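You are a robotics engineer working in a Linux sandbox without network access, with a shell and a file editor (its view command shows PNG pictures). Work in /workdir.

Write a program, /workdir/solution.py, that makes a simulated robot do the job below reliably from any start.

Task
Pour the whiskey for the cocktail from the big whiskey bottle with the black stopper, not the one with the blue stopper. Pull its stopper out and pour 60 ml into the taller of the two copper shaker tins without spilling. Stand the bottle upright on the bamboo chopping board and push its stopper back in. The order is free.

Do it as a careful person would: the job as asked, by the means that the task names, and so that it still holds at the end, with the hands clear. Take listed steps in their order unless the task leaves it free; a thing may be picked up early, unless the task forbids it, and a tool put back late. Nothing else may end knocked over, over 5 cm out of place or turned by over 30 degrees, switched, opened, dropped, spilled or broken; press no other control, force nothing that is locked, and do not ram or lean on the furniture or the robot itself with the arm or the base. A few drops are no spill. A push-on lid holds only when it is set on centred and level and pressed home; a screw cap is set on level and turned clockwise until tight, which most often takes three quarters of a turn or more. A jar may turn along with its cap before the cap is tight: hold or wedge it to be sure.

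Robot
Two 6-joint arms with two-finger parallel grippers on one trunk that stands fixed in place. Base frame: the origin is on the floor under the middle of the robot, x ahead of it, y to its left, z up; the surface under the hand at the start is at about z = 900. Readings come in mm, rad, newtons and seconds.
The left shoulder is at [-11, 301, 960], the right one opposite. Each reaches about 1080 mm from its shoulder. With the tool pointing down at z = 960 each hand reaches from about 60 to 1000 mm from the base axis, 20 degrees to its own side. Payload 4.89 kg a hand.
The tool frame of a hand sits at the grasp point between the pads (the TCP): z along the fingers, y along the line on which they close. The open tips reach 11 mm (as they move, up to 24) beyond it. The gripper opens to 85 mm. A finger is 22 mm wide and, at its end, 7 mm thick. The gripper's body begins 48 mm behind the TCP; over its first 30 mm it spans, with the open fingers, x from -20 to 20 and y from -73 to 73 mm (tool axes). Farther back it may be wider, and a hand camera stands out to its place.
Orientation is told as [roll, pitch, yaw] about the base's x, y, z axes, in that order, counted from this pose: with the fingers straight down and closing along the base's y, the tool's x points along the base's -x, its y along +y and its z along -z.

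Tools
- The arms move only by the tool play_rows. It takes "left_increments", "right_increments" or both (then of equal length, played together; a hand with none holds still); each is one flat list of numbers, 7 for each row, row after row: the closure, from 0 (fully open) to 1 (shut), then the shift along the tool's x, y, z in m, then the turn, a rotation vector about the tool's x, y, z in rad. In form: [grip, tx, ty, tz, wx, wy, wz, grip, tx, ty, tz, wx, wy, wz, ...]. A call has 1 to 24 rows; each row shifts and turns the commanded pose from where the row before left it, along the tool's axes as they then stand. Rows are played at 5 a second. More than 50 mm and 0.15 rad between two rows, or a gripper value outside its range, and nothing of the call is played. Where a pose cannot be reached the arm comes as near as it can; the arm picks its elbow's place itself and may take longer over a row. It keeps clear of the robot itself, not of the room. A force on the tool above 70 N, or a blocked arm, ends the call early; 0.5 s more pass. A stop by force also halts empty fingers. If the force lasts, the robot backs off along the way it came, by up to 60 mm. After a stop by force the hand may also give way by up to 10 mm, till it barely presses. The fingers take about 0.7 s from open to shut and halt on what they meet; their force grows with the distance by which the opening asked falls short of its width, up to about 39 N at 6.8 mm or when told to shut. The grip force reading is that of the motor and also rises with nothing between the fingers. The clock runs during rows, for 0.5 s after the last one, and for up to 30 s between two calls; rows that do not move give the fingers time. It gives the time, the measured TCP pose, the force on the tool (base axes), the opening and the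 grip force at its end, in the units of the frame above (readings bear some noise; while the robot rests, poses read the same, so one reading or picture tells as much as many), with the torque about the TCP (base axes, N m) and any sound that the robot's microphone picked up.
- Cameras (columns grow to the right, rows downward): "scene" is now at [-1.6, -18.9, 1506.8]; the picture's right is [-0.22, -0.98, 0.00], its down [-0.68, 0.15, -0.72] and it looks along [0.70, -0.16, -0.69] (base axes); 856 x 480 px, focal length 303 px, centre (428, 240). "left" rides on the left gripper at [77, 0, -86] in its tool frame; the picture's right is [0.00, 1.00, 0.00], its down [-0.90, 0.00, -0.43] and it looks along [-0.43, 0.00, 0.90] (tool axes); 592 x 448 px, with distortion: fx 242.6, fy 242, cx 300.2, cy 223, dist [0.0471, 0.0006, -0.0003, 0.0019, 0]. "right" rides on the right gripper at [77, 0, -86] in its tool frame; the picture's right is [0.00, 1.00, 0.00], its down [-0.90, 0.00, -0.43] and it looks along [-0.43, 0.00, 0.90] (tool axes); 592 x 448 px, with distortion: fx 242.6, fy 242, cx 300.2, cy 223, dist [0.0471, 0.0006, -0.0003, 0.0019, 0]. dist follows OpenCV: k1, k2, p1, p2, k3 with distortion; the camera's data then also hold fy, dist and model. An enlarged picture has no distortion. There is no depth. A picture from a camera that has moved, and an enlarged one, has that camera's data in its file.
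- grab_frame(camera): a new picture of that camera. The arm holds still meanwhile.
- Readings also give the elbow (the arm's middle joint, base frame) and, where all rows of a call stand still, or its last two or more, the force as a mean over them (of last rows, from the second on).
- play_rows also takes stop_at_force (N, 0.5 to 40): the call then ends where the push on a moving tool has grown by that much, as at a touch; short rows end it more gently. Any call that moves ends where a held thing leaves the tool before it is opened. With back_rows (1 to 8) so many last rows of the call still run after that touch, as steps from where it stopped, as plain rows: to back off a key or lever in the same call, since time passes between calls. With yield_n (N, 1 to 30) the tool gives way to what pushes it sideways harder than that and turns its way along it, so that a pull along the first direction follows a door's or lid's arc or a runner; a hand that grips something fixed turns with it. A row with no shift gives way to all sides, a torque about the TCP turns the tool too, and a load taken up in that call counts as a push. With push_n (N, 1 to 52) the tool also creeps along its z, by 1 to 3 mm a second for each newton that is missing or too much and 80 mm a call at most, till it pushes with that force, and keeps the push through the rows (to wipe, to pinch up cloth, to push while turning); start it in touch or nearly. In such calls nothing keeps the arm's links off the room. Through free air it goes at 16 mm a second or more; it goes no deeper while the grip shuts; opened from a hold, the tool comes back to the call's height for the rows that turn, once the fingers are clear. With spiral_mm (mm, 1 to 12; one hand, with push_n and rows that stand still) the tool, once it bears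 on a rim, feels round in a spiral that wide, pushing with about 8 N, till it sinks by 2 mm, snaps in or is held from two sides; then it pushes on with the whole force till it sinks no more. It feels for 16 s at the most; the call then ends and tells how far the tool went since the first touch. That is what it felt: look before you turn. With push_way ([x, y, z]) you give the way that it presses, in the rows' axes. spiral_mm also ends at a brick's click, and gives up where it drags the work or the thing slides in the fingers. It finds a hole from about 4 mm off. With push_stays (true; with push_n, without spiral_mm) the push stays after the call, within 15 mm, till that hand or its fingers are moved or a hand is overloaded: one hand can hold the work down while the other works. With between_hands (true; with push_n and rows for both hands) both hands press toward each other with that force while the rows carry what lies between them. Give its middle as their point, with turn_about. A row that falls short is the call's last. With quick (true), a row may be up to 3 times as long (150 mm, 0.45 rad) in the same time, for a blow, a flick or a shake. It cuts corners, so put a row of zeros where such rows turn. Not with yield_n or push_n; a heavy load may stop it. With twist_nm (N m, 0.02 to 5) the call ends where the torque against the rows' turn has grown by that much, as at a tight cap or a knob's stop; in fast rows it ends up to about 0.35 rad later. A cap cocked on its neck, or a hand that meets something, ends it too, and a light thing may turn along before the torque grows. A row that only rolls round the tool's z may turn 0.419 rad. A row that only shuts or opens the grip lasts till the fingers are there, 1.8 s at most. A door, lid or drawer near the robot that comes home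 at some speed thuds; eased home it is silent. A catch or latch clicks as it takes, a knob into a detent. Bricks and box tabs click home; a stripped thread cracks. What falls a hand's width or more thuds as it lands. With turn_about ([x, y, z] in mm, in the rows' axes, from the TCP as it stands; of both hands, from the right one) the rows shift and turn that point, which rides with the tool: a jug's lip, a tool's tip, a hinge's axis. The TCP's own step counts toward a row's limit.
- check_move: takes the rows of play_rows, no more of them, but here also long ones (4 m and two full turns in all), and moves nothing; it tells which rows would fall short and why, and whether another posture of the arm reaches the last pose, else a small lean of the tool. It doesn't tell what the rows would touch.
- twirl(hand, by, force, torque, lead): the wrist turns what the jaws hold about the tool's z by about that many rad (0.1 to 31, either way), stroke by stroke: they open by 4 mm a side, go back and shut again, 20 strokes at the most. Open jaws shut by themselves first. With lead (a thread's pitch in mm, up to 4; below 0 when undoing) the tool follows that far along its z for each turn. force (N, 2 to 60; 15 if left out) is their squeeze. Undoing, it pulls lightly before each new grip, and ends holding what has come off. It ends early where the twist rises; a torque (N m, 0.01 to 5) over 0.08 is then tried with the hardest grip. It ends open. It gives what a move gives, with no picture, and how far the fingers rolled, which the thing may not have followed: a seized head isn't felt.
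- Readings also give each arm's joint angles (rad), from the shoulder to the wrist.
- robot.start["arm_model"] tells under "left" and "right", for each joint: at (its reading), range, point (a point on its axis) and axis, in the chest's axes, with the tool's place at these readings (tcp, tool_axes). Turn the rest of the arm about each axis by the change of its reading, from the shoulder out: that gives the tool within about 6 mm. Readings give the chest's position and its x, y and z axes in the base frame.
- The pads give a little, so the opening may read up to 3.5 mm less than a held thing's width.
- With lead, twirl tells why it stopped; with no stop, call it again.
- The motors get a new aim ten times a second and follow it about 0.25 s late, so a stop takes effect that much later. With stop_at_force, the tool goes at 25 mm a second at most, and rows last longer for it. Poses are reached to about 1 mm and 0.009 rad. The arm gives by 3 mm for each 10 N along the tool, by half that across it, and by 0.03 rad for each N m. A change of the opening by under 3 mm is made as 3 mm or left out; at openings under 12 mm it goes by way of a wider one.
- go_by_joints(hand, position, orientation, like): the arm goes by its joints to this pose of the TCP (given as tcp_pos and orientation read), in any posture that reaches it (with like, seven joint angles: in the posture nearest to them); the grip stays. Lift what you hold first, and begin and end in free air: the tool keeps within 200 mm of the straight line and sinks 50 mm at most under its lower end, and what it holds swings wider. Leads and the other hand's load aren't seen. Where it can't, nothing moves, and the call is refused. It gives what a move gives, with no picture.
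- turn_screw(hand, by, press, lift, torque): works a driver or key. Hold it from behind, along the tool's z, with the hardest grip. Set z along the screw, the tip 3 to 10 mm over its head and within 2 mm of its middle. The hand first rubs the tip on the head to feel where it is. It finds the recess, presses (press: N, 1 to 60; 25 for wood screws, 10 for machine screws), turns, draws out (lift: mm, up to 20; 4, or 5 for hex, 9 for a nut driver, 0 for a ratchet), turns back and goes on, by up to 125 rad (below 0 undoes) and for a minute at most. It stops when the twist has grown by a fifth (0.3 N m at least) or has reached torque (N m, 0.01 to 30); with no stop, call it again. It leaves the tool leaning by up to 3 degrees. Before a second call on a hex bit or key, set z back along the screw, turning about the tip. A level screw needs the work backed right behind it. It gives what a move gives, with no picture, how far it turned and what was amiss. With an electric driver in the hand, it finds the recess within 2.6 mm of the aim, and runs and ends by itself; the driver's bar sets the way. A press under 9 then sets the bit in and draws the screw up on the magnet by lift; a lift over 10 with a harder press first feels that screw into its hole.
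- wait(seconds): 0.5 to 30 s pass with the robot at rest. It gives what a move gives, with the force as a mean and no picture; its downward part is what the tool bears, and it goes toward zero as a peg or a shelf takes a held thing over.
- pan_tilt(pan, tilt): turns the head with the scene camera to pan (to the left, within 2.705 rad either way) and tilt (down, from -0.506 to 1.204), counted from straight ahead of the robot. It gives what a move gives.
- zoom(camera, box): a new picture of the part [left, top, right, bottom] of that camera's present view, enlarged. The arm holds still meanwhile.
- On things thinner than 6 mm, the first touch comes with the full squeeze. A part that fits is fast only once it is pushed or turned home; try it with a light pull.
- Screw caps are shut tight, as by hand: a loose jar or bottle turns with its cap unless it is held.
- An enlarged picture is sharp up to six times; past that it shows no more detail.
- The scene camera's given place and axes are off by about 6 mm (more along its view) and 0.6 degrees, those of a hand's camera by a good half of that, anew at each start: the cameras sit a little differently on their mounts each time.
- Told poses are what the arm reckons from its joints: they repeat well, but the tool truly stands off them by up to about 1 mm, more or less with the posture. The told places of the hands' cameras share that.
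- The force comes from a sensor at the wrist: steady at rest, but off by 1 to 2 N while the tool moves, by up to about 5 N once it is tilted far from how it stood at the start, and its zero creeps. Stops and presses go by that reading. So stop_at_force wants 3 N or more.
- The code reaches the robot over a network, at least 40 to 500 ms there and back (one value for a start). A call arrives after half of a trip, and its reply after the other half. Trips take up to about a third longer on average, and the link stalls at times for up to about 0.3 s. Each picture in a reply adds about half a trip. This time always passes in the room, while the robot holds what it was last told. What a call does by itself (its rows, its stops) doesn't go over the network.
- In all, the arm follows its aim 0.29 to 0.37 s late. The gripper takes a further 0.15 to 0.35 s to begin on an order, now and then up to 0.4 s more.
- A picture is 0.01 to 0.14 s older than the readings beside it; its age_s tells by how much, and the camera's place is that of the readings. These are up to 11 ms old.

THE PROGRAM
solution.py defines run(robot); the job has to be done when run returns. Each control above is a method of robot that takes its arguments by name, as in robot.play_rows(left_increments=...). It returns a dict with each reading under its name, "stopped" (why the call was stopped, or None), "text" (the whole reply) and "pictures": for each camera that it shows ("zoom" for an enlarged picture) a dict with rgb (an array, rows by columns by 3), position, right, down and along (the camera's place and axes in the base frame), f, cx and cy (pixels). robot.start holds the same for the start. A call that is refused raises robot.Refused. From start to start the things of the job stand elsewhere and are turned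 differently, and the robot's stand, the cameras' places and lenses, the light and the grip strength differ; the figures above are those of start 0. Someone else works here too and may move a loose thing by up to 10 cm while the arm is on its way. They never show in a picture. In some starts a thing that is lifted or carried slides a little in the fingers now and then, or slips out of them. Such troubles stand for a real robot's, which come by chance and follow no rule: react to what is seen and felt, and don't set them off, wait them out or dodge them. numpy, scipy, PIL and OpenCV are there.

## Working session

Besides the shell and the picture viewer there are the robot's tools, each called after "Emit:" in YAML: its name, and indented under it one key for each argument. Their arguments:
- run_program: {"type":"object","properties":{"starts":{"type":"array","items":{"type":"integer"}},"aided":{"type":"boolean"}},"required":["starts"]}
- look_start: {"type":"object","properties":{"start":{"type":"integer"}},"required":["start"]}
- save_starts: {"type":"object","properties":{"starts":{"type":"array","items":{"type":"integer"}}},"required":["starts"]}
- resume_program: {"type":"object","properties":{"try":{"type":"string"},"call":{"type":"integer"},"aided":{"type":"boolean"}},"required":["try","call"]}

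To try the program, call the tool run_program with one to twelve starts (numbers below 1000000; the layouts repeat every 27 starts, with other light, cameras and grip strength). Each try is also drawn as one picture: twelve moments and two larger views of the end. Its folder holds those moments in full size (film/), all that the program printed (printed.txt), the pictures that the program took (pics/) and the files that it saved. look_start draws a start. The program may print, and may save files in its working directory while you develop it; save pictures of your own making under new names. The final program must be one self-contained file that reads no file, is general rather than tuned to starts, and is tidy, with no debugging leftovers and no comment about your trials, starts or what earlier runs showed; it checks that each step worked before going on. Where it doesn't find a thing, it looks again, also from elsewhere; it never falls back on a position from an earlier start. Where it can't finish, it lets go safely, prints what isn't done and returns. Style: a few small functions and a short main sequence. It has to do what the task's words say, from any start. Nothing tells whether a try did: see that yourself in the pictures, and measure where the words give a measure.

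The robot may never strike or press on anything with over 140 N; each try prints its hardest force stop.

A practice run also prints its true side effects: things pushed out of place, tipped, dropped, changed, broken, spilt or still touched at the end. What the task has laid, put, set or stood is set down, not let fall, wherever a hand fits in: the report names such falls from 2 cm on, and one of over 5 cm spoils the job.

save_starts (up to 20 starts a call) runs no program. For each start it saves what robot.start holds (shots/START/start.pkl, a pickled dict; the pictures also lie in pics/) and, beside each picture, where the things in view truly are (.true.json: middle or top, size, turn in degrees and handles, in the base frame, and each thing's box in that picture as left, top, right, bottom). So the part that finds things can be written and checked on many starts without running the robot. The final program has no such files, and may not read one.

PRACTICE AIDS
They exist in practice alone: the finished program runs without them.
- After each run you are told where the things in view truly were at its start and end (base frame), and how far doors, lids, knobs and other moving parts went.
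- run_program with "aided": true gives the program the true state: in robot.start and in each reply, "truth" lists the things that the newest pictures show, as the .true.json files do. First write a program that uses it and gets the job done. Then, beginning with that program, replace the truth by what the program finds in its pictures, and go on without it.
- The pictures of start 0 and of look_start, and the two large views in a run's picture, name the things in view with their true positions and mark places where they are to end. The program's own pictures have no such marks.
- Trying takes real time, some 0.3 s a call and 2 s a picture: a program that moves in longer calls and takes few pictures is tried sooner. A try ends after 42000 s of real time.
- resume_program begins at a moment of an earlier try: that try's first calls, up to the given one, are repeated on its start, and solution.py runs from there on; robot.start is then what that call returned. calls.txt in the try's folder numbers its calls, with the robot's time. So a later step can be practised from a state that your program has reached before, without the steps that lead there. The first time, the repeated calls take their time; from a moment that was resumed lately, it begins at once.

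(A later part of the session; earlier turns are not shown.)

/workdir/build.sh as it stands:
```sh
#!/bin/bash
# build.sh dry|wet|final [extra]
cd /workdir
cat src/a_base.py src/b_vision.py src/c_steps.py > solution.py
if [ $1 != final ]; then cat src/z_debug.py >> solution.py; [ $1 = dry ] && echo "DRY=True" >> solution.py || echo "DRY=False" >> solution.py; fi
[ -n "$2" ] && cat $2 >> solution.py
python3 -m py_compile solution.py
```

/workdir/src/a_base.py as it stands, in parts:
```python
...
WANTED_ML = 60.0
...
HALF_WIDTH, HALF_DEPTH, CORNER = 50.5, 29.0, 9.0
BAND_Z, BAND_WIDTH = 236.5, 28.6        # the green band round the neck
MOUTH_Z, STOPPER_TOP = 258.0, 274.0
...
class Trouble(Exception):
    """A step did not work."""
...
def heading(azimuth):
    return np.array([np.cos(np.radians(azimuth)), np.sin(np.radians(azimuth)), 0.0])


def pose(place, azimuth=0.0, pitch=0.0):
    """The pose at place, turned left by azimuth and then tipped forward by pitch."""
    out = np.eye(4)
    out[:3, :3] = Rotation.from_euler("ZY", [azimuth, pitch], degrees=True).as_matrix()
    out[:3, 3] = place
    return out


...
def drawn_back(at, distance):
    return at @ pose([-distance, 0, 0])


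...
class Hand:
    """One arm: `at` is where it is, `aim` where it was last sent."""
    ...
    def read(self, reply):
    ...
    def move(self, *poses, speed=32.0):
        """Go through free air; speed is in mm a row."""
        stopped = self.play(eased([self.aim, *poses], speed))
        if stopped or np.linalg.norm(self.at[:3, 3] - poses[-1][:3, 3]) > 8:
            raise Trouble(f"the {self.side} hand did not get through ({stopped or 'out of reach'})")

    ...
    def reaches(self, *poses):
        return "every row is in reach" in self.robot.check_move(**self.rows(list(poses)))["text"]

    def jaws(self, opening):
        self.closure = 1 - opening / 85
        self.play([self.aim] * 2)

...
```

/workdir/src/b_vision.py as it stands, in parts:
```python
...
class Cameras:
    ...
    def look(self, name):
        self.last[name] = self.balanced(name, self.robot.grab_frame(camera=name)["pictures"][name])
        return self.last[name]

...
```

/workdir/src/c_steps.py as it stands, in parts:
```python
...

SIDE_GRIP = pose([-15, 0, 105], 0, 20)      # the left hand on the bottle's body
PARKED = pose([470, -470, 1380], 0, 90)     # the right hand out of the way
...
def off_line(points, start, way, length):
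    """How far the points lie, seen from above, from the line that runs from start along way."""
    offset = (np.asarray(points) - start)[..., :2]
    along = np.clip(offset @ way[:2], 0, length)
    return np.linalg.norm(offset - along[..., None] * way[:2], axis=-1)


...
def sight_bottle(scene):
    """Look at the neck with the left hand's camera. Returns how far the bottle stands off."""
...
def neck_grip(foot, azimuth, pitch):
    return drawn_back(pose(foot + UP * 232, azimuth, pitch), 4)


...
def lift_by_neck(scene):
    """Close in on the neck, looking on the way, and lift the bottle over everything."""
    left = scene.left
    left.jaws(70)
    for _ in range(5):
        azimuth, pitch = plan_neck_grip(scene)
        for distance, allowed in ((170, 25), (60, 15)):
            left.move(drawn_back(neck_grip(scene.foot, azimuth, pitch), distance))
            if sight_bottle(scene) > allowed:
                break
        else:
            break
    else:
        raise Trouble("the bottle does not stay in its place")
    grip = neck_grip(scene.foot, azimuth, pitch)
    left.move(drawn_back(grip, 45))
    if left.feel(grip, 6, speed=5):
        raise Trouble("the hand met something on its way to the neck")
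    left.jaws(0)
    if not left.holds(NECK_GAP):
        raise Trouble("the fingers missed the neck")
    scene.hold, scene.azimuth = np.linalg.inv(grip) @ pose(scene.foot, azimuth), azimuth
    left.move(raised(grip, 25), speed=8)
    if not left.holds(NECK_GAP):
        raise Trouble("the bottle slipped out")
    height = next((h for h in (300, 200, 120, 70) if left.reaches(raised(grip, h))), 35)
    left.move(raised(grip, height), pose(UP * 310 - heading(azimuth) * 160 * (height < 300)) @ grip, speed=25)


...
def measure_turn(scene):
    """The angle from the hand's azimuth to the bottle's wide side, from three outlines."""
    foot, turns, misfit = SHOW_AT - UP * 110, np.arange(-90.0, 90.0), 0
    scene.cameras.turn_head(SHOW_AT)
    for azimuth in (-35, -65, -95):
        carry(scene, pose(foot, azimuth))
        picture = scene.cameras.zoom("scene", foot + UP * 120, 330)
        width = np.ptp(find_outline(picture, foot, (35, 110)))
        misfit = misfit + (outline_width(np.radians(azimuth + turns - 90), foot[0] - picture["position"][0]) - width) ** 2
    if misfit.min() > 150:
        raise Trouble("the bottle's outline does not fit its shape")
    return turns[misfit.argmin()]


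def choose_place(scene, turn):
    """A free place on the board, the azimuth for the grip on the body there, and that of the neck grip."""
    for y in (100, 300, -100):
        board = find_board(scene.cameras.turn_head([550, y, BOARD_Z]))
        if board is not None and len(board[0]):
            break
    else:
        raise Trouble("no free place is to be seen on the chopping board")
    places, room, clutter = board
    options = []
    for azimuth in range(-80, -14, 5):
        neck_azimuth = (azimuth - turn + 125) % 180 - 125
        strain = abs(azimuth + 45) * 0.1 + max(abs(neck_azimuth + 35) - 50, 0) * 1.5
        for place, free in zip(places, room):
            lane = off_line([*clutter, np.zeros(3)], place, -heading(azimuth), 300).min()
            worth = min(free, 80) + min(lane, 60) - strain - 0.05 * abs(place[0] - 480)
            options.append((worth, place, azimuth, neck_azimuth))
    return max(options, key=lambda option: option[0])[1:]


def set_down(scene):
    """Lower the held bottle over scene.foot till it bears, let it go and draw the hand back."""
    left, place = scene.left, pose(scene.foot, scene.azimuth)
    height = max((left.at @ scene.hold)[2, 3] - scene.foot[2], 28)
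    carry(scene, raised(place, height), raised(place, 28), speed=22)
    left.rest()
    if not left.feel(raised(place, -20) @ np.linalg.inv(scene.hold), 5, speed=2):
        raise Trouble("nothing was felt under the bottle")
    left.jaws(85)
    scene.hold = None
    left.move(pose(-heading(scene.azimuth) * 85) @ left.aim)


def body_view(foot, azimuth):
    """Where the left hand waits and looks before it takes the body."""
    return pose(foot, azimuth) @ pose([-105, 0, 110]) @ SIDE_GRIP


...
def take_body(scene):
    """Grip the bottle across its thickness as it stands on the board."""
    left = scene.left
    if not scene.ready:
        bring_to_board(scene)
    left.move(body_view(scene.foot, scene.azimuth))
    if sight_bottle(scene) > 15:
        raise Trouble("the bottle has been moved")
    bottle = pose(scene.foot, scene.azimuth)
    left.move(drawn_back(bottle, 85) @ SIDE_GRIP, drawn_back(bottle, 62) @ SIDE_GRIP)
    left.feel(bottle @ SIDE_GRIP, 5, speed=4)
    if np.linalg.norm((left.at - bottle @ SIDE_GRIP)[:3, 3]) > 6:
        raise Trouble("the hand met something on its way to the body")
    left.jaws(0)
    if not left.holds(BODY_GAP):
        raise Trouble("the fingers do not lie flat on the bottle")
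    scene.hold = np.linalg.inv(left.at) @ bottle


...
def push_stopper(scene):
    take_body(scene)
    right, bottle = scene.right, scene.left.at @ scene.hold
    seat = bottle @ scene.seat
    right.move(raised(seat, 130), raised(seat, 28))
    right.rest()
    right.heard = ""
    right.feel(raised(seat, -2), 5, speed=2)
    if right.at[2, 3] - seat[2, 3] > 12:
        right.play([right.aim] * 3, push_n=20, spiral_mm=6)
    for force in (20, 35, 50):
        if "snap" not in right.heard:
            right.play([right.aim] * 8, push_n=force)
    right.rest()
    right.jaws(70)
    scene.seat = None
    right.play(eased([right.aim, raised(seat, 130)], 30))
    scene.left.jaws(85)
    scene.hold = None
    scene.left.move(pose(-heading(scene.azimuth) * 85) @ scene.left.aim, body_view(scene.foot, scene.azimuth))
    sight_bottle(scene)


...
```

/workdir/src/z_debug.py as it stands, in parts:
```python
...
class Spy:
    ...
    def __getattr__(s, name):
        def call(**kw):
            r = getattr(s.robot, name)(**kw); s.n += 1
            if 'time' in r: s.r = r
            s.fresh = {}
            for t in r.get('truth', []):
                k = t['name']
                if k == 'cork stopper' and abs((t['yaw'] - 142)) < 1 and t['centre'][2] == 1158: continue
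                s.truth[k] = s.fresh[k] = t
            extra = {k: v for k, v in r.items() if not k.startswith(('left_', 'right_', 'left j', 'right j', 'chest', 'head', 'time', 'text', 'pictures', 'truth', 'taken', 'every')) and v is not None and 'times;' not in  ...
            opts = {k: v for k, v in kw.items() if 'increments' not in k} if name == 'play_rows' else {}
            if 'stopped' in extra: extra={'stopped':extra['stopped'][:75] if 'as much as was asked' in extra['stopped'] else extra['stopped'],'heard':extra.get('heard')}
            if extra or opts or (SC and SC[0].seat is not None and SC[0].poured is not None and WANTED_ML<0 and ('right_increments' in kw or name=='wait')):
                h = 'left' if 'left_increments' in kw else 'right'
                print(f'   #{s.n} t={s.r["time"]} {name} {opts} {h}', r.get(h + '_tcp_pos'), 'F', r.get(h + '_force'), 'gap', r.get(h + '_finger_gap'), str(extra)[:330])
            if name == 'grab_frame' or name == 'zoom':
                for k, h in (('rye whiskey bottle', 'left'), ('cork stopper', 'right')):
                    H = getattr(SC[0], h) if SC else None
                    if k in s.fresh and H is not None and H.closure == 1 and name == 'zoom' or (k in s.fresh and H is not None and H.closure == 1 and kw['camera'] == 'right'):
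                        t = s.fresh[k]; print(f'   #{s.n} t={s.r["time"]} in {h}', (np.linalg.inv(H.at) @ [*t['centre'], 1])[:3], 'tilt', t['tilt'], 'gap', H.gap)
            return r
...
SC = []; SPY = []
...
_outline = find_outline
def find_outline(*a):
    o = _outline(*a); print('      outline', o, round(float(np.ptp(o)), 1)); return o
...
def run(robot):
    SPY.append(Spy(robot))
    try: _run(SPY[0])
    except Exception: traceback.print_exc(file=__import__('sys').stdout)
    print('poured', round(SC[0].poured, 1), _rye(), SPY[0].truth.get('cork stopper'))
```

```bash
cd /workdir; for s in 2 0; do echo == $s; cut -c1-200 runs/010_start$s/printed.txt | head -75; done; head -12 runs/010_start13/printed.txt | cut -c1-200
```

```text
== 2
survey #1-5 t=7.9 ('err', array([-25.,   1.]), [array([ 780., -254.,  900.]), array([ 600., -194.,  900.])])
plan_neck_grip #6-7 t=10.3 (-45, 30)
sight_bottle #8-10 t=15.0 (28.4, 'err', array([ 3.3, -1.5]), ([820.0, -132.0, 1029.0], -134.0, 0))
plan_neck_grip #10-11 t=15.0 (-45, 30)
sight_bottle #12-14 t=17.3 (0.7, 'err', array([ 2.6, -1.5]), ([820.0, -132.0, 1029.0], -134.0, 0))
sight_bottle #15-17 t=20.0 (1.1, 'err', array([ 1.8, -0.7]), ([820.0, -132.0, 1029.0], -134.0, 0))
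   #19 t=25.2 play_rows {'stop_at_force': 6} left [819.2, -130.4, 1135.0] F [0.4, -0.5, 0.3] gap 70.3 {}
lift_by_neck #5-24 t=34.1 (array([  1.7,  -1.5, -10.1]), 29.6)
   #28 t=39.3 in left [ 54.2  -0.4 -91.5] tilt 0 gap 29.6
      outline [-57.6  51.4] 108.9
   #30 t=42.0 in left [ 54.1   0.2 -91. ] tilt 0 gap 29.6
      outline [-48.6  40.6] 89.2
   #32 t=44.8 in left [ 54.4  -0.3 -92. ] tilt 0 gap 29.6
      outline [-31.4  33.2] 64.6
measure_turn #24-32 t=44.8 (-90.0, 'true', -89.0, 'F', array([  0.1,  -1.1, -11.4]))
choose_place #32-34 t=46.6 (array([488.,  -3., 918.]), -75, 15.0)
   #38 t=61.7 play_rows {'stop_at_force': 5} left [485.7, -3.6, 1154.2] F [-0.1, 0.0, -5.4] gap 29.6 {'stopped': 'stopped in row 17 (left hand): the force on the tool changed by as much as ', 'heard':
   #40 t=65.4 play_rows {} left [415.1, -22.5, 1154.0] F [0.7, -0.3, 1.4] gap 84.8 {'left hand out of reach, approached as far as the arm can': "row 5 (row 5: the arm would meet the robot's body; shor
Trouble: the left hand did not get through (out of reach)
   #44 t=70.8 play_rows {} left [415.1, -22.2, 1154.1] F [0.8, -0.3, 1.2] gap 84.8 {'left hand out of reach, approached as far as the arm can': "row 1 (row 1: the arm would meet the robot's body; shor
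survey #44-48 t=76.9 ('err', array([ 8., -1.]), [array([ 780., -254.,  900.]), array([ 600., -194.,  900.])])
plan_neck_grip #49-50 t=79.3 (-45, 30)
sight_bottle #51-53 t=83.4 (18.5, 'err', array([ 4.4, -3.1]), ([487.0, -4.0, 1047.0], -74.0, 0))
sight_bottle #54-56 t=86.1 (5.8, 'err', array([0.7, 1.4]), ([487.0, -4.0, 1047.0], -74.0, 0))
   #58 t=91.4 play_rows {'stop_at_force': 6} left [485.4, -0.6, 1152.3] F [0.7, -0.9, 0.8] gap 70.8 {}
lift_by_neck #48-62 t=99.4 (array([  0.5,  -1.6, -10.8]), 29.6)
   #66 t=103.2 in left [ 56.    0.3 -88.4] tilt 1 gap 29.6
      outline [-58.9  50.8] 109.6
   #68 t=106.0 in left [ 55.6   0.6 -89.2] tilt 1 gap 29.6
      outline [-57.1  50.7] 107.8
   #70 t=108.7 in left [ 55.6  -0.1 -89.2] tilt 1 gap 29.6
      outline [-58.9  49.7] 108.6
measure_turn #62-70 t=108.7 (-35.0, 'true', -29.0, 'F', array([  0.2,  -1.1, -11.7]))
choose_place #70-72 t=110.6 (array([488.,  -3., 918.]), -45, -10.0)
   #76 t=124.8 play_rows {'stop_at_force': 5} left [483.6, -2.6, 1152.4] F [1.7, -0.6, -5.0] gap 29.2 {'stopped': 'stopped in row 18 (left hand): the force on the tool changed by as much as ', 'heard'
set_down #73-78 t=128.7 
sight_bottle #80-82 t=133.0 (2.5, 'err', array([ 2.4, -2.1]), ([487.0, -3.0, 1047.0], -39.0, 0))
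   #84 t=140.4 play_rows {'stop_at_force': 5} left [478.1, 6.4, 1022.5] F [0.3, -0.7, 0.3] gap 85.3 {}
take_body #44-85 t=142.9 (56.7, array([1. , 2. , 1.1]))
   #87 t=150.4 play_rows {'stop_at_force': 6} right [489.1, -5.0, 1195.0] F [-0.5, -0.8, -0.3] gap 70.3 {}
   #89 t=156.8 play_rows {} right [489.0, -5.2, 1239.5] F [-0.1, -0.8, -0.6] gap 34.9 {'heard': 'pop'}
draw_stopper #44-90 t=158.6 (array([ -0.4,  -0.1, 277.4]), 34.9)
   #94 t=164.9 in left [ 8.8 -1.2 29.3] tilt 0 gap 56.7
   #94 t=164.9 in right [18.8  0.5  1.9] tilt 0 gap 34.9
watch_tin #93-94 t=164.9 (16.5, 'err', array([ 6.5, -9. ]))
   #101 t=176.9 in left [ 7.1 -0.8 28.3] tilt 1 gap 56.7
   #101 t=176.9 in right [19.8  0.5  2.9] tilt 0 gap 34.9
      outline [-58.2  49.2] 107.3
read_bottle #96-101 t=176.9 ('ullage', 112.28, 'seen-nominal', array([ 1. , -5.2, -1.8]), 'tilt', -0.92, 'F', array([  0.2,  -1.2, -12.1]))
pour_once start 84.0 beyond 3.0 poured 0.0
   #103 t=180.9 in left [ 6.5  0.5 28.5] tilt 50 gap 56.7
   #103 t=180.9 in right [19.8  0.5  2.9] tilt 0 gap 34.9
watch_tin #102-103 t=180.9 (0.5, 'err', array([ 6., -9.]))
   #105 t=184.5 in left [ 6.8  0.4 28.3] tilt 67 gap 56.7
   #105 t=184.5 in right [19.8  0.5  2.9] tilt 0 gap 34.9
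watch_tin #104-105 t=184.5 (0.7, 'err', array([ 6.5, -8.5]))
   #111 t=199.6 wait {} right [517.7, -418.4, 1326.2] F [-0.6, -0.6, -0.1] gap 34.9 {}
   #112 t=199.6 in left [ 6.9 -0.6 28.6] tilt 0 gap 56.7
   #112 t=199.6 in right [19.8  0.5  2.9] tilt 0 gap 34.9
      outline [-57.9  49.6] 107.5
read_bottle #107-112 t=199.6 ('ullage', 112.16, 'seen-nominal', array([ 1.3, -4.3, -1.6]), 'tilt', -0.06, 'F', array([  0.1,  -1.1, -12.1]))
   #115 t=208.1 wait {} right [517.8, -418.4, 1326.2] F [-0.5, -0.6, -0.3] gap 34.9 {}
   #116 t=212.5 play_rows {'stop_at_force': 5} left [476.9, 5.9, 1023.5] F [0.7, -1.1, -8.1] gap 56.7 {'stopped': 'stopped in row 19 (left hand): the force on the tool changed by as much as ', 'heard'
set_down #113-118 t=216.2 
   #121 t=218.3 in right [19.8  0.5  2.9] tilt 0 gap 34.9
sight_bottle #119-121 t=218.3 (3.5, 'err', array([ 2.2, -2. ]), ([489.0, -6.0, 1047.0], -45.0, 0))
   #123 t=225.7 play_rows {'stop_at_force': 5} left [480.5, 3.6, 1022.9] F [-0.1, -0.9, 0.5] gap 85.3 {}
take_body #118-124 t=228.2 (60.1, array([-0.3, -0.6,  1. ]))
   #125 t=232.8 play_rows {} right [490.5, -7.7, 1222.2] F [-0.2, -0.8, -0.2] gap 34.9 {}
   #126 t=234.1 wait {} right [490.6, -7.7, 1222.2] F [-0.1, -0.7, -0.4] gap 34.9 {}
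   #127 t=236.7 play_rows {'stop_at_force': 5} right [489.9, -7.8, 1212.0] F [0.5, -0.9, 1.2] gap 34.9 {'stopped': 'stopped in row 10 (right hand): the force on the tool changed by as much as', 'heard
   #128 t=241.8 play_rows {'push_n': 20, 'spiral_mm': 6} right [488.1, -6.8, 1196.5] F [-0.2, -0.4, 2.0] gap 34.9 {'stopped': 'stopped in row 3 (right hand): it sank and bears again, or is held from t
   #129 t=244.2 play_rows {'push_n': 20} right [488.1, -6.5, 1195.8] F [-0.6, -1.1, 21.1] gap 34.9 {}
   #130 t=246.7 play_rows {'push_n': 35} right [487.9, -6.1, 1194.5] F [-0.4, 1.2, 36.2] gap 34.9 {'heard': 'snap'}
   #131 t=247.9 wait {} right [487.9, -6.2, 1194.4] F [-0.6, 0.5, 35.8] gap 34.9 {}
== 0
survey #1-5 t=6.7 ('err', array([-25.,  10.]), [array([ 735., -248.,  900.]), array([ 550., -185.,  900.])])
plan_neck_grip #6-7 t=8.8 (-75, 30)
sight_bottle #8-10 t=13.3 (32.0, 'err', array([ 3.4, -4.7]), ([650.0, -189.0, 1029.0], 129.0, 0))
plan_neck_grip #10-11 t=13.3 (-75, 30)
sight_bottle #12-14 t=15.0 (1.4, 'err', array([ 2.5, -3.6]), ([650.0, -189.0, 1029.0], 129.0, 0))
sight_bottle #15-17 t=17.3 (1.3, 'err', array([ 2. , -2.4]), ([650.0, -189.0, 1029.0], 129.0, 0))
   #19 t=22.1 play_rows {'stop_at_force': 6} left [650.9, -188.8, 1133.8] F [-0.3, 1.6, 2.6] gap 70.4 {}
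lift_by_neck #5-23 t=29.8 (array([-0.4,  1.5, -8.8]), 28.8)
   #27 t=34.5 in left [ 52.   -0.  -90.8] tilt 0 gap 28.8
      outline [-27.8  46.1] 73.9
   #29 t=37.0 in left [ 51.7  -0.5 -91.8] tilt 0 gap 28.8
      outline [-39.7  61.6] 101.4
   #31 t=39.5 in left [ 52.2  -0.9 -91. ] tilt 0 gap 28.8
      outline [-45.3  63.6] 108.9
measure_turn #23-31 t=39.5 (24.0, 'true', 24.0, 'F', array([ 0.6,  2.1, -8.2]))
choose_place #31-33 t=41.0 (array([479.,   6., 918.]), -45, -69.0)
   #37 t=52.4 play_rows {'stop_at_force': 5} left [478.6, 9.3, 1152.4] F [0.4, 0.5, -5.4] gap 28.8 {'stopped': 'stopped in row 18 (left hand): the force on the tool changed by as much as ', 'heard': N
set_down #34-39 t=56.0 
sight_bottle #41-43 t=59.7 (4.0, 'err', array([ 4.9, -3.6]), ([478.0, 9.0, 1047.0], 135.0, 0))
   #45 t=66.6 play_rows {'stop_at_force': 5} left [471.3, 15.9, 1022.9] F [-1.3, 1.4, 1.4] gap 85.2 {}
Trouble: the fingers do not lie flat on the bottle
survey #50-55 t=83.5 ('err', array([1., 4.]), [array([ 735., -248.,  900.]), array([ 550., -185.,  900.])])
plan_neck_grip #56-57 t=85.7 (-45, 30)
sight_bottle #58-60 t=89.5 (20.7, 'err', array([ 5.5, -5.1]), ([479.0, 9.0, 1047.0], 135.0, 0))
sight_bottle #61-63 t=91.8 (1.4, 'err', array([ 4.3, -4.4]), ([479.0, 9.0, 1047.0], 135.0, 0))
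   #65 t=96.6 play_rows {'stop_at_force': 6} left [480.2, 6.9, 1152.0] F [-1.6, 1.1, 1.2] gap 70.4 {}
lift_by_neck #55-69 t=103.9 (array([-1.6,  0.7, -9.6]), 29.4)
   #73 t=107.2 in left [ 50.    0.1 -91.6] tilt 1 gap 29.4
      outline [-38.7  58.9] 97.6
   #75 t=109.7 in left [ 50.6   0.  -91.9] tilt 0 gap 29.4
      outline [-44.8  64.9] 109.8
   #77 t=112.1 in left [ 51.   -0.3 -91.9] tilt 0 gap 29.4
      outline [-42.2  64.5] 106.7
measure_turn #69-77 t=112.1 (2.0, 'true', 0.0, 'F', array([ 0.2,  2.3, -7.1]))
choose_place #77-79 t=113.7 (array([479.,   6., 918.]), -45, -47.0)
   #83 t=126.1 play_rows {'stop_at_force': 5} left [475.3, 9.1, 1152.7] F [-2.2, 1.1, -6.3] gap 29.4 {'stopped': 'stopped in row 18 (left hand): the force on the tool changed by as much as ', 'heard':
set_down #80-85 t=129.8 
sight_bottle #87-89 t=132.9 (3.4, 'err', array([ 4.5, -3.8]), ([472.0, 12.0, 1047.0], 133.0, 0))
   #91 t=139.7 play_rows {'stop_at_force': 5} left [466.1, 19.0, 1022.5] F [-3.4, 2.5, 1.8] gap 84.9 {}
Trouble: the fingers do not lie flat on the bottle
survey #96-101 t=156.0 ('err', array([2., 5.]), [array([ 735., -248.,  900.]), array([ 550., -185.,  900.])])
plan_neck_grip #102-103 t=158.0 (-45, 30)
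sight_bottle #104-106 t=161.8 (21.0, 'err', array([ 5.8, -5.1]), ([473.0, 11.0, 1047.0], 133.0, 0))
sight_bottle #107-109 t=164.0 (1.1, 'err', array([ 4.8, -4.6]), ([473.0, 11.0, 1047.0], 133.0, 0))
   #111 t=168.8 play_rows {'stop_at_force': 6} left [476.8, 9.1, 1150.7] F [-1.5, 0.8, 1.3] gap 70.1 {}
lift_by_neck #101-115 t=176.3 (array([-2. ,  1.2, -9.4]), 29.4)
   #119 t=179.7 in left [ 48.3   0.1 -90.9] tilt 0 gap 29.4
      outline [-39.7  59.2] 98.9
   #121 t=182.3 in left [ 47.8  -0.5 -90.9] tilt 0 gap 29.4
      outline [-44.2  65.4] 109.6
   #123 t=184.8 in left [ 48.4  -0.1 -91.2] tilt 0 gap 29.4
      outline [-40.2  66.2] 106.3
measure_turn #115-123 t=184.8 (0.0, 'true', -2.0, 'F', array([-0.1,  1.9, -7.4]))
choose_place #123-125 t=186.3 (array([479.,   6., 918.]), -45, -45.0)
   #129 t=198.8 play_rows {'stop_at_force': 5} left [478.9, 8.5, 1150.5] F [-1.9, 1.3, -5.3] gap 29.4 {'stopped': 'stopped in row 19 (left hand): the force on the tool changed by as much as ', 'heard'
set_down #126-131 t=202.5 
sight_bottle #133-135 t=205.4 (2.3, 'err', array([ 4.7, -4.4]), ([476.0, 12.0, 1047.0], 133.0, 0))
   #137 t=212.2 play_rows {'stop_at_force': 5} left [469.2, 18.7, 1022.9] F [-2.7, 1.2, 1.3] gap 85.2 {}
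Trouble: the fingers do not lie flat on the bottle
survey #142-147 t=228.6 ('err', array([4., 5.]), [array([ 735., -248.,  900.]), array([ 550., -185.,  900.])])
plan_neck_grip #148-149 t=230.7 (-45, 30)
sight_bottle #150-152 t=234.5 (20.8, 'err', array([ 6.5, -5. ]), ([476.0, 11.0, 1047.0], 134.0, 0))
sight_bottle #153-155 t=236.8 (1.4, 'err', array([ 5.2, -4.5]), ([476.0, 11.0, 1047.0], 134.0, 0))
   #157 t=241.6 play_rows {'stop_at_force': 6} left [478.6, 8.2, 1151.2] F [-1.6, 1.3, 1.7] gap 70.4 {}
lift_by_neck #147-161 t=248.9 (array([-1.6,  0.8, -9.6]), 29.4)
   #165 t=252.2 in left [ 49.6  -0.2 -91.2] tilt 1 gap 29.4
      outline [-39.2  59.7] 98.9
   #167 t=254.7 in left [ 49.3  -0.2 -91.7] tilt 1 gap 29.4
      outline [-44.5  65.4] 110.0
   #169 t=257.2 in left [ 49.5  -0.2 -91.9] tilt 1 gap 29.4
      outline [-41.   65.8] 106.7
measure_turn #161-169 t=257.2 (0.0, 'true', -1.0, 'F', array([ 0. ,  2.9, -8.1]))
choose_place #169-171 t=258.8 (array([479.,   6., 918.]), -45, -45.0)
   #175 t=271.2 play_rows {'stop_at_force': 5} left [477.2, 7.9, 1151.3] F [-1.6, -0.5, -6.5] gap 29.4 {'stopped': 'stopped in row 18 (left hand): the force on the tool changed by as much as ', 'heard
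set_down #172-177 t=274.8 
survey #1-5 t=6.9 ('err', array([ 10., -11.]), [array([ 815., -272.,  900.]), array([ 620., -203.,  900.])])
plan_neck_grip #6-7 t=8.7 (-45, 30)
sight_bottle #8-10 t=13.2 (15.6, 'err', array([0.7, 1.5]), ([840.0, -114.0, 1029.0], 85.0, 0))
sight_bottle #11-13 t=15.3 (1.3, 'err', array([-0.3,  2.3]), ([840.0, -114.0, 1029.0], 85.0, 0))
   #15 t=19.7 play_rows {'stop_at_force': 6} left [838.2, -108.6, 1133.7] F [2.3, -1.2, -0.4] gap 70.4 {}
lift_by_neck #5-20 t=27.5 (array([  2.6,  -1.6, -12.1]), 29.1)
   #24 t=32.2 in left [ 57.   -0.7 -87.7] tilt 0 gap 29.1
      outline [-60.   45.4] 105.4
   #26 t=34.5 in left [ 57.   -0.8 -88.3] tilt 0 gap 29.1
      outline [-61.4  46.5] 107.8
   #28 t=37.0 in left [ 57.3  -1.1 -87.6] tilt 0 gap 29.1
      outline [-56.4  37.9] 94.3
```

View /workdir/runs/010_start2/film.png

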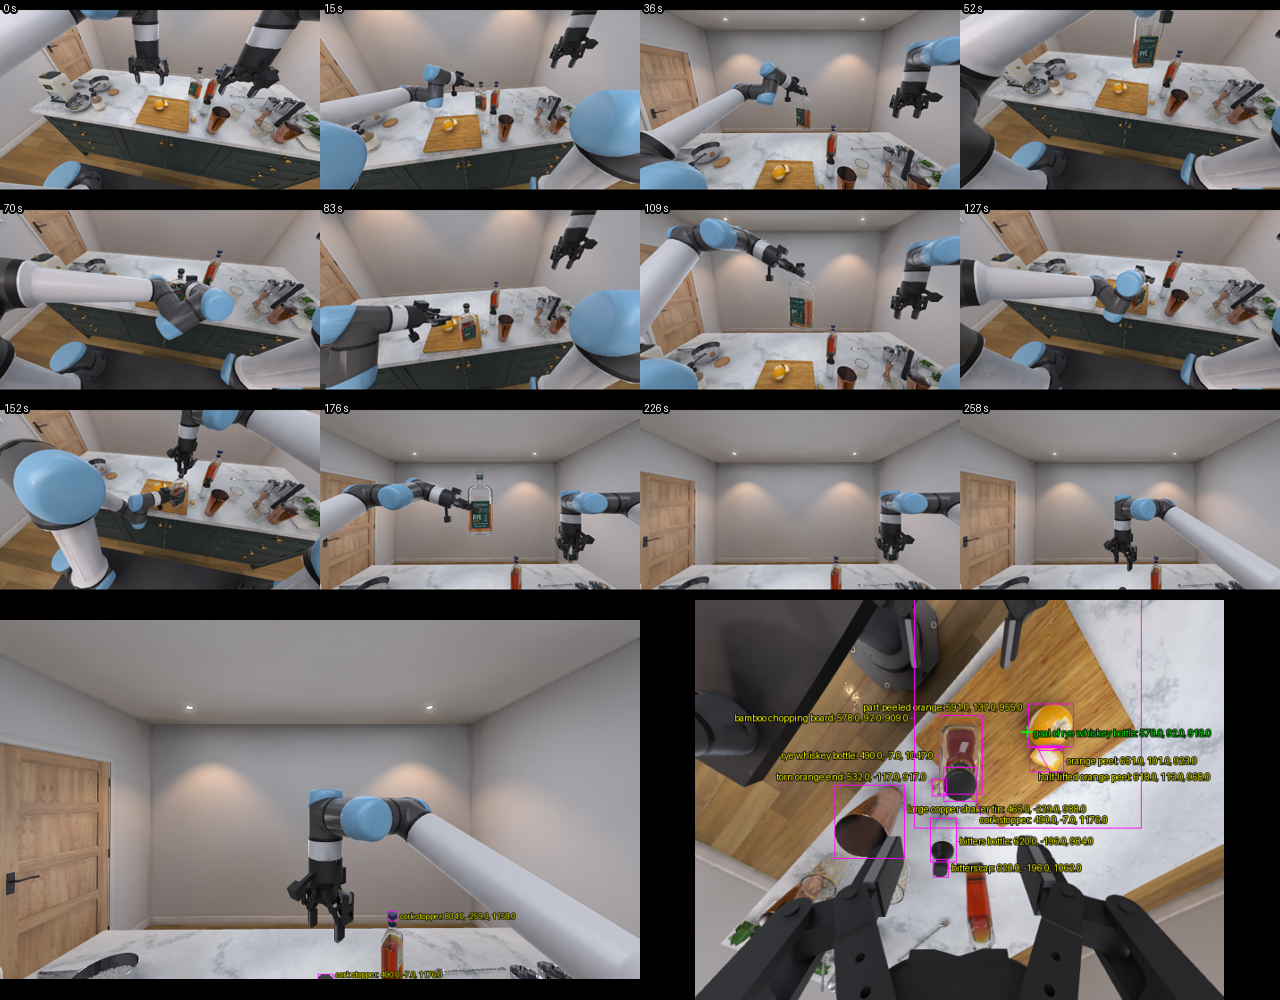

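```bash
cd /workdir && python3 - <<'E'
a=open('src/a_base.py').read()
a=a.replace("236.5, 28.6 ","236.5, 28.3 ")
open('src/a_base.py','w').write(a)
c=open('src/c_steps.py').read()
def rep(old,new,cnt=1):
    global c
    assert c.count(old)>=1,old
    c=c.replace(old,new)
rep("pose([-15, 0, 105], 0, 20)","pose([-22, 0, 105], 0, 20)")
rep("pose([-105, 0, 110]) @ SIDE_GRIP","pose([-98, 0, 110]) @ SIDE_GRIP")
rep("for azimuth in (-35, -65, -95):","for azimuth in (-20, -65, -110):")
rep('''    left.jaws(70)
    for _ in range(5):
''','''    left.jaws(70)
    left.move(drawn_back(neck_grip(scene.foot, -45, 30), 230))
    sight_bottle(scene)
    for _ in range(5):
''')
old=c[c.index("    places, room, clutter = board"):c.index("def set_down")]
rep(old,'''    places, room, clutter = board
    options = []
    for azimuth in range(-95, -14, 5):
        neck_azimuth = (azimuth - turn + 145) % 180 - 145
        lanes = [off_line([*clutter, np.zeros(3)], place, -heading(azimuth), 300).min() for place in places]
        worth = np.minimum(room, 80) + np.minimum(lanes, 55) - 0.05 * np.abs(places[:, 0] - 490)
        strain = 0.1 * abs(azimuth + 45) + max(abs(neck_azimuth + 55) - 45, 0)
        options.append((strain - worth.max(), azimuth, neck_azimuth, places[worth.argmax()]))
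    for _, azimuth, neck_azimuth, place in sorted(options):
        down = pose(place, neck_azimuth) @ np.linalg.inv(scene.hold)
        if scene.left.reaches(down, body_view(place, neck_azimuth), body_view(place, azimuth),
                              pose(place, azimuth) @ pose([-80, 0, 0]) @ SIDE_GRIP):
            return place, azimuth, neck_azimuth
    raise Trouble("no free place on the chopping board is in reach")


''')
rep('''    left.move(drawn_back(bottle, 85) @ SIDE_GRIP, drawn_back(bottle, 62) @ SIDE_GRIP)
''','''    left.move(drawn_back(bottle, 80) @ SIDE_GRIP, drawn_back(bottle, 55) @ SIDE_GRIP)
''')
rep('''    left.move(pose(-heading(scene.azimuth) * 85) @ left.aim)''','''    left.move(pose(-heading(scene.azimuth) * 80) @ left.aim)''')
rep("pose(-heading(scene.azimuth) * 85) @ scene.left.aim","pose(-heading(scene.azimuth) * 80) @ scene.left.aim")
open('src/c_steps.py','w').write(c)
z=open('src/z_debug.py').read()
z=z.replace(" or (SC and SC[0].seat is not None and SC[0].poured is not None and WANTED_ML<0 and ('right_increments' in kw or name=='wait'))","")
z=z.replace("""def find_outline(*a):""","""_jaws = Hand.jaws
def _j(s, o):
    _jaws(s, o)
    if o == 0: print('   shut', s.side, s.gap, s.force)
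Hand.jaws = _j
_tb = take_body
def take_body(s):
    _tb(s); s.cameras.look('left')
def find_outline(*a):""")
z=z.replace("if k in s.fresh and H is not None and H.closure == 1 and name == 'zoom' or (k in s.fresh and H is not None and H.closure == 1 and kw['camera'] == 'right'):","if k in s.fresh and H is not None and H.closure == 1 and (name == 'zoom' or kw['camera'] != 'scene'):")
z=z.replace("'tilt', t['tilt'], 'gap', H.gap)","'tilt', t['tilt'], 'yaw', t['yaw'], 'gap', H.gap)")
z=z.replace("    print('poured', round","    print('-' * 3000); print('poured', round")
open('src/z_debug.py','w').write(z)
E
./build.sh dry
```

```text
(no output)
```

Emit:
run_program:
  starts: [0,1,3,4,5,6,7,8,9,10,11,17]
  aided: true

```text
start 0: the program ran to its end; ended at 190 s after 99 calls; force stops 0; side effects: none; picture: runs/011_start0/film.png
truly, at the start (base frame, mm): rye whiskey bottle middle [650.0, -189.0, 1029.0], turned 129.0 degrees; large copper shaker tin middle [451.0, -299.0, 988.0], turned 178.0 degrees; chopping board top [528.0, 93.0, 918.0], turned 88.0 degrees; cork stopper middle [650.0, -189.0, 1158.0], turned 129.0 degrees; bitters cap middle [570.0, -195.0, 1062.0], turned 112.0 degrees; cork stopper middle [754.0, -258.0, 1158.0], turned 142.0 degrees; half-lifted orange peel middle [568.0, 113.0, 968.0], turned 90.0 degrees; part-peeled orange middle [541.0, 137.0, 955.0], turned 90.0 degrees; bitters bottle middle [570.0, -195.0, 984.0], turned 112.0 degrees; gilt glass mug middle [587.0, -394.0, 946.0], turned 18.0 degrees; gilt rocks glass middle [435.0, -500.0, 946.0], turned 110.0 degrees; tall copper jigger middle [550.0, -565.0, 961.0], turned 90.0 degrees; bamboo chopping board middle [528.0, 93.0, 909.0], turned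 88.0 degrees; small copper shaker tin middle [425.0, -615.0, 964.0], turned 90.0 degrees; orange peel middle [601.0, 102.0, 923.0]; torn orange end middle [482.0, -117.0, 917.0], turned 90.0 degrees
truly, at the end (base frame, mm): rye whiskey bottle middle [485.0, 7.0, 1047.0], turned 134.0 degrees; large copper shaker tin middle [451.0, -299.0, 988.0], turned 178.0 degrees; chopping board top [528.0, 93.0, 918.0], turned 88.0 degrees; cork stopper middle [485.0, 7.0, 1176.0], turned 134.0 degrees; part-peeled orange middle [541.0, 138.0, 955.0], turned 90.0 degrees; half-lifted orange peel middle [568.0, 113.0, 968.0], turned 90.0 degrees; bamboo chopping board middle [528.0, 93.0, 909.0], turned 88.0 degrees; orange peel middle [601.0, 102.0, 923.0]; torn orange end middle [482.0, -117.0, 917.0], turned 90.0 degrees; bitters cap middle [570.0, -195.0, 1062.0], turned 112.0 degrees; bitters bottle middle [570.0, -195.0, 984.0], turned 112.0 degrees; cork stopper middle [754.0, -258.0, 1158.0], turned 142.0 degrees
truly, parts that move: syrup pump slides from 0 (shut) to 13 (open) mm: -0 at the start, -0 to -0 on the way, -0 at the end
---------------------------------------------------------------------------------------------------------------------------------------------------------------------------------------------------------------------------------------------------------------------------------------------------------------------------------------------------------------------------------------------------------------------------------------------------------------------------------------------------------------------------------------------------------------------------------------------------------------------------------------------------------------------------------------------------------------------------------------------------------------------------------------------------------------------------------------------------------------------------------------------------------------------------------------------------------------------------------------------------------------------------------------------------------------------------------------------------------------------------------------------------------------------------------------------------------------------------------------------------------------------------------------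-----------------------------------------------------------------------------------------------------------------------------------------------------------------------------------------------------------------------------------------------------------------------------------------------------------------------------------------------------------------------------------------------------------------------------------------------------------------------------------------------------------------------------------------------------------------------------------------------------------------------------------------------------------------------------------------------------------------------------------------------------------------------------------------------------------------------------------------------------------------------------------------------------------------------------------------------------------------------------------------------------------------------------------------------------------------------------------------------------------------
poured -1.4 ([485.0, 7.0, 1047.0], 134.0, 0) {'name': 'cork stopper', 'centre': [485.0, 7.0, 1176.0], 'size': [35.0, 35.0, 32.0], 'yaw': 134.0, 'tilt': 0, 'foot_top_z': [1160.0, 1192.0]}

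start 1: the program ran to its end; ended at 104 s after 60 calls; force stops 0; side effects: whiskey rye is still touched; whiskey rye/cap is still touched; picture: runs/011_start1/film.png
truly, at the start (base frame, mm): rye whiskey bottle middle [650.0, -139.0, 1029.0], turned 129.0 degrees; large copper shaker tin middle [449.0, -244.0, 988.0], turned -171.0 degrees; chopping board top [528.0, 142.0, 918.0], turned 88.0 degrees; bitters cap middle [570.0, -146.0, 1062.0], turned 112.0 degrees; cork stopper middle [650.0, -139.0, 1158.0], turned 129.0 degrees; half-lifted orange peel middle [568.0, 163.0, 968.0], turned 90.0 degrees; part-peeled orange middle [541.0, 187.0, 955.0], turned 90.0 degrees; bitters bottle middle [570.0, -146.0, 984.0], turned 112.0 degrees; cork stopper middle [754.0, -209.0, 1158.0], turned 142.0 degrees; gilt rocks glass middle [435.0, -450.0, 946.0], turned 110.0 degrees; gilt glass mug middle [586.0, -344.0, 946.0], turned 18.0 degrees; bamboo chopping board middle [528.0, 142.0, 909.0], turned 88.0 degrees; torn orange end middle [482.0, -67.0, 917.0], turned 90.0 degrees; orange peel middle [601.0, 151.0, 923.0]; tall copper jigger middle [550.0, -515.0, 961.0], turned 90.0 degrees; small copper shaker tin middle [425.0, -565.0, 964.0], turned 90.0 degrees
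truly, at the end (base frame, mm): rye whiskey bottle middle [488.0, 58.0, 1048.0], turned 135.0 degrees; large copper shaker tin middle [449.0, -244.0, 988.0], turned -171.0 degrees; chopping board top [528.0, 142.0, 918.0], turned 88.0 degrees; cork stopper middle [489.0, 58.0, 1322.0], turned 135.0 degrees; half-lifted orange peel middle [568.0, 163.0, 968.0], turned 90.0 degrees; bamboo chopping board middle [528.0, 142.0, 909.0], turned 88.0 degrees; part-peeled orange middle [541.0, 187.0, 955.0], turned 90.0 degrees; torn orange end middle [482.0, -67.0, 917.0], turned 90.0 degrees; orange peel middle [601.0, 152.0, 923.0]; bitters cap middle [570.0, -146.0, 1062.0], turned 112.0 degrees; bitters bottle middle [570.0, -146.0, 984.0], turned 112.0 degrees; wheat whiskey bottle middle [754.0, -209.0, 1029.0], turned 142.0 degrees; cork stopper middle [754.0, -209.0, 1158.0], turned 142.0 degrees; gilt glass mug middle [586.0, -344.0, 946.0], turned 18.0 degrees
truly, parts that move: syrup pump slides from 0 (shut) to 13 (open) mm: -0 at the start, -0 to -0 on the way, -0 at the end
---------------------------------------------------------------------------------------------------------------------------------------------------------------------------------------------------------------------------------------------------------------------------------------------------------------------------------------------------------------------------------------------------------------------------------------------------------------------------------------------------------------------------------------------------------------------------------------------------------------------------------------------------------------------------------------------------------------------------------------------------------------------------------------------------------------------------------------------------------------------------------------------------------------------------------------------------------------------------------------------------------------------------------------------------------------------------------------------------------------------------------------------------------------------------------------------------------------------------------------------------------------------------------------------------------------------------------------------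----------------------------------------------------------------------------------------------------------------------------------------------------------------------------------------------------------------------------------------------------------------------------------------------------------------------------------------------------------------------------------------------------------------------------------------------------------------------------------------------------------------------------------------------------------------------------------------------------------------------------------------------------------------------------------------------------------------------------------------------------------------------------------------------------------------------------------------------------------------------------------------------------------------------------------------------------------------------------------------------------------------------------------------------------------
poured 0.0 ([488.0, 58.0, 1048.0], 135.0, 0) {'name': 'cork stopper', 'centre': [489.0, 58.0, 1322.0], 'size': [35.0, 35.0, 32.0], 'yaw': 135.0, 'tilt': 0, 'foot_top_z': [1305.0, 1338.0]}

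start 3: the program ran to its end; ended at 87 s after 57 calls; force stops 0; side effects: whiskey rye is still touched; whiskey rye/cap is still touched; picture: runs/011_start3/film.png
truly, at the start (base frame, mm): rye whiskey bottle middle [650.0, -139.0, 1029.0], turned 129.0 degrees; large copper shaker tin middle [389.0, -133.0, 988.0], turned 74.0 degrees; chopping board top [528.0, 142.0, 918.0], turned 88.0 degrees; cork stopper middle [650.0, -139.0, 1158.0], turned 129.0 degrees; bitters cap middle [570.0, -146.0, 1062.0], turned 112.0 degrees; cork stopper middle [754.0, -209.0, 1158.0], turned 142.0 degrees; bitters bottle middle [570.0, -146.0, 984.0], turned 112.0 degrees; half-lifted orange peel middle [568.0, 163.0, 968.0], turned 90.0 degrees; part-peeled orange middle [541.0, 187.0, 955.0], turned 90.0 degrees; gilt glass mug middle [586.0, -344.0, 946.0], turned 18.0 degrees; bamboo chopping board middle [528.0, 142.0, 909.0], turned 88.0 degrees; torn orange end middle [482.0, -67.0, 917.0], turned 90.0 degrees; gilt rocks glass middle [435.0, -450.0, 946.0], turned 110.0 degrees; orange peel middle [601.0, 151.0, 923.0]; wheat whiskey bottle middle [754.0, -209.0, 1029.0], turned 142.0 degrees
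truly, at the end (base frame, mm): rye whiskey bottle middle [488.0, 60.0, 1048.0], turned 132.0 degrees; large copper shaker tin middle [389.0, -133.0, 988.0], turned 74.0 degrees; chopping board top [528.0, 142.0, 918.0], turned 88.0 degrees; cork stopper middle [488.0, 60.0, 1321.0], turned 132.0 degrees; half-lifted orange peel middle [568.0, 163.0, 968.0], turned 90.0 degrees; bamboo chopping board middle [528.0, 142.0, 909.0], turned 88.0 degrees; part-peeled orange middle [541.0, 187.0, 955.0], turned 90.0 degrees; orange peel middle [601.0, 151.0, 923.0]; torn orange end middle [482.0, -67.0, 917.0], turned 90.0 degrees; bitters cap middle [570.0, -146.0, 1062.0], turned 112.0 degrees; bitters bottle middle [570.0, -146.0, 984.0], turned 112.0 degrees; wheat whiskey bottle middle [754.0, -209.0, 1029.0], turned 142.0 degrees; cork stopper middle [754.0, -209.0, 1158.0], turned 142.0 degrees; gilt glass mug middle [586.0, -344.0, 946.0], turned 18.0 degrees
truly, parts that move: syrup pump slides from 0 (shut) to 13 (open) mm: -0 at the start, -0 to -0 on the way, -0 at the end
-----------------------------------------------------------------------------------------------------------------------------------------------------------------------------------------------------------------------------------------------------------------------------------------------------------------------------------------------------------------------------------------------------------------------------------------------------------------------------------------------------------------------------------------------------------------------------------------------------------------------------------------------------------------------------------------------------------------------------------------------------------------------------------------------------------------------------------------------------------------------------------------------------------------------------------------------------------------------------------------------------------------------------------------------------------------------------------------------------------------------------------------------------------------------------------------------------------------------------------------------------------------------------------------------------------------------------------------------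--------------------------------------------------------------------------------------------------------------------------------------------------------------------------------------------------------------------------------------------------------------------------------------------------------------------------------------------------------------------------------------------------------------------------------------------------------------------------------------------------------------------------------------------------------------------------------------------------------------------------------------------------------------------------------------------------------------------------------------------------------------------------------------------------------------------------------------------------------------------------------------------------------------------------------------------------------------------------------------------------------------------------------------------------------
poured 0.0 ([488.0, 60.0, 1048.0], 132.0, 0) {'name': 'cork stopper', 'centre': [488.0, 60.0, 1321.0], 'size': [35.0, 35.0, 32.0], 'yaw': 132.0, 'tilt': 0, 'foot_top_z': [1305.0, 1338.0]}

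start 4: the program ran to its end; ended at 183 s after 99 calls; force stops 0; side effects: none; picture: runs/011_start4/film.png
truly, at the start (base frame, mm): rye whiskey bottle middle [765.0, -95.0, 1029.0], turned -178.0 degrees; large copper shaker tin middle [468.0, -236.0, 988.0], turned 107.0 degrees; chopping board top [578.0, 143.0, 918.0], turned 88.0 degrees; bitters cap middle [620.0, -145.0, 1062.0], turned 112.0 degrees; part-peeled orange middle [591.0, 188.0, 955.0], turned 90.0 degrees; half-lifted orange peel middle [618.0, 163.0, 968.0], turned 90.0 degrees; bamboo chopping board middle [578.0, 143.0, 909.0], turned 88.0 degrees
truly, at the end (base frame, mm): rye whiskey bottle middle [492.0, 41.0, 1047.0], turned 135.0 degrees; large copper shaker tin middle [468.0, -236.0, 988.0], turned 107.0 degrees; chopping board top [578.0, 143.0, 918.0], turned 88.0 degrees; cork stopper middle [492.0, 41.0, 1176.0], turned 129.0 degrees; part-peeled orange middle [591.0, 187.0, 955.0], turned 90.0 degrees; half-lifted orange peel middle [618.0, 163.0, 968.0], turned 90.0 degrees; bamboo chopping board middle [578.0, 143.0, 909.0], turned 88.0 degrees; torn orange end middle [532.0, -67.0, 917.0], turned 90.0 degrees; orange peel middle [651.0, 152.0, 923.0]; bitters cap middle [620.0, -145.0, 1062.0], turned 112.0 degrees; bitters bottle middle [620.0, -145.0, 984.0], turned 112.0 degrees; cork stopper middle [804.0, -208.0, 1158.0], turned 142.0 degrees
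truly, parts that move: syrup pump slides from 0 (shut) to 13 (open) mm: -0 at the start, -0 to -0 on the way, -0 at the end
-------------------------------------------------------------------------------------------------------------------------------------------------------------------------------------------------------------------------------------------------------------------------------------------------------------------------------------------------------------------------------------------------------------------------------------------------------------------------------------------------------------------------------------------------------------------------------------------------------------------------------------------------------------------------------------------------------------------------------------------------------------------------------------------------------------------------------------------------------------------------------------------------------------------------------------------------------------------------------------------------------------------------------------------------------------------------------------------------------------------------------------------------------------------------------------------------------------------------------------------------------------------------------------------------------------------------------------------------------------------------------------------------------------------------------------------------------------------------------------------------------------------------------------------------------------------------------------------------------------------------------------------------------------------------------------------------------------------------------------------------------------------------------------------------------------------------------------------------------------------------------------------------------------------------------------------------------------------------------------------------------------------------------------------------------------------------------------------------------------------------------------------------------------------------------------------------------------------------------------------------------------------------------------------------------------------------------------------------------------------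-----------------------------------
poured -0.4 ([492.0, 41.0, 1047.0], 135.0, 0) {'name': 'cork stopper', 'centre': [492.0, 41.0, 1176.0], 'size': [35.0, 35.0, 32.0], 'yaw': 129.0, 'tilt': 0, 'foot_top_z': [1160.0, 1192.0]}

start 5: the program ran to its end; ended at 98 s after 57 calls; force stops 0; side effects: whiskey rye is still touched; whiskey rye/cap is still touched; picture: runs/011_start5/film.png
truly, at the start (base frame, mm): rye whiskey bottle middle [767.0, -93.0, 1029.0], turned 177.0 degrees; large copper shaker tin middle [470.0, -189.0, 988.0], turned 19.0 degrees; chopping board top [578.0, 142.0, 918.0], turned 88.0 degrees; bitters cap middle [620.0, -146.0, 1062.0], turned 112.0 degrees; half-lifted orange peel middle [618.0, 163.0, 968.0], turned 90.0 degrees; part-peeled orange middle [591.0, 187.0, 955.0], turned 90.0 degrees
truly, at the end (base frame, mm): rye whiskey bottle middle [489.0, 53.0, 1048.0], turned 135.0 degrees; large copper shaker tin middle [470.0, -189.0, 988.0], turned 19.0 degrees; chopping board top [578.0, 142.0, 918.0], turned 88.0 degrees; cork stopper middle [489.0, 53.0, 1326.0], turned 134.0 degrees; bamboo chopping board middle [578.0, 142.0, 909.0], turned 88.0 degrees; part-peeled orange middle [591.0, 187.0, 955.0], turned 90.0 degrees; half-lifted orange peel middle [618.0, 163.0, 968.0], turned 90.0 degrees; torn orange end middle [532.0, -67.0, 917.0], turned 90.0 degrees; orange peel middle [651.0, 151.0, 923.0]; bitters cap middle [620.0, -146.0, 1062.0], turned 112.0 degrees; bitters bottle middle [620.0, -146.0, 984.0], turned 112.0 degrees; wheat whiskey bottle middle [804.0, -209.0, 1029.0], turned 142.0 degrees
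truly, parts that move: syrup pump slides from 0 (shut) to 13 (open) mm: -0 at the start, -0 to -0 on the way, -0 at the end
-------------------------------------------------------------------------------------------------------------------------------------------------------------------------------------------------------------------------------------------------------------------------------------------------------------------------------------------------------------------------------------------------------------------------------------------------------------------------------------------------------------------------------------------------------------------------------------------------------------------------------------------------------------------------------------------------------------------------------------------------------------------------------------------------------------------------------------------------------------------------------------------------------------------------------------------------------------------------------------------------------------------------------------------------------------------------------------------------------------------------------------------------------------------------------------------------------------------------------------------------------------------------------------------------------------------------------------------------------------------------------------------------------------------------------------------------------------------------------------------------------------------------------------------------------------------------------------------------------------------------------------------------------------------------------------------------------------------------------------------------------------------------------------------------------------------------------------------------------------------------------------------------------------------------------------------------------------------------------------------------------------------------------------------------------------------------------------------------------------------------------------------------------------------------------------------------------------------------------------------------------------------------------------------------------------------------------------------------------------------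------------------------------------
poured 0.0 ([489.0, 53.0, 1048.0], 135.0, 0) {'name': 'cork stopper', 'centre': [489.0, 53.0, 1326.0], 'size': [35.0, 35.0, 32.0], 'yaw': 134.0, 'tilt': 0, 'foot_top_z': [1310.0, 1343.0]}

start 6: the program ran to its end; ended at 107 s after 62 calls; force stops 0; side effects: whiskey rye is still touched; whiskey rye/cap is still touched; picture: runs/011_start6/film.png
truly, at the start (base frame, mm): rye whiskey bottle middle [884.0, -3.0, 1029.0], turned -32.0 degrees; large copper shaker tin middle [477.0, -166.0, 988.0], turned -29.0 degrees; chopping board top [578.0, 142.0, 918.0], turned 88.0 degrees; bitters cap middle [620.0, -146.0, 1062.0], turned 112.0 degrees; part-peeled orange middle [591.0, 187.0, 955.0], turned 90.0 degrees; bitters bottle middle [620.0, -146.0, 984.0], turned 112.0 degrees; torn orange end middle [532.0, -67.0, 917.0], turned 90.0 degrees; half-lifted orange peel middle [618.0, 163.0, 968.0], turned 90.0 degrees; bamboo chopping board middle [578.0, 142.0, 909.0], turned 88.0 degrees
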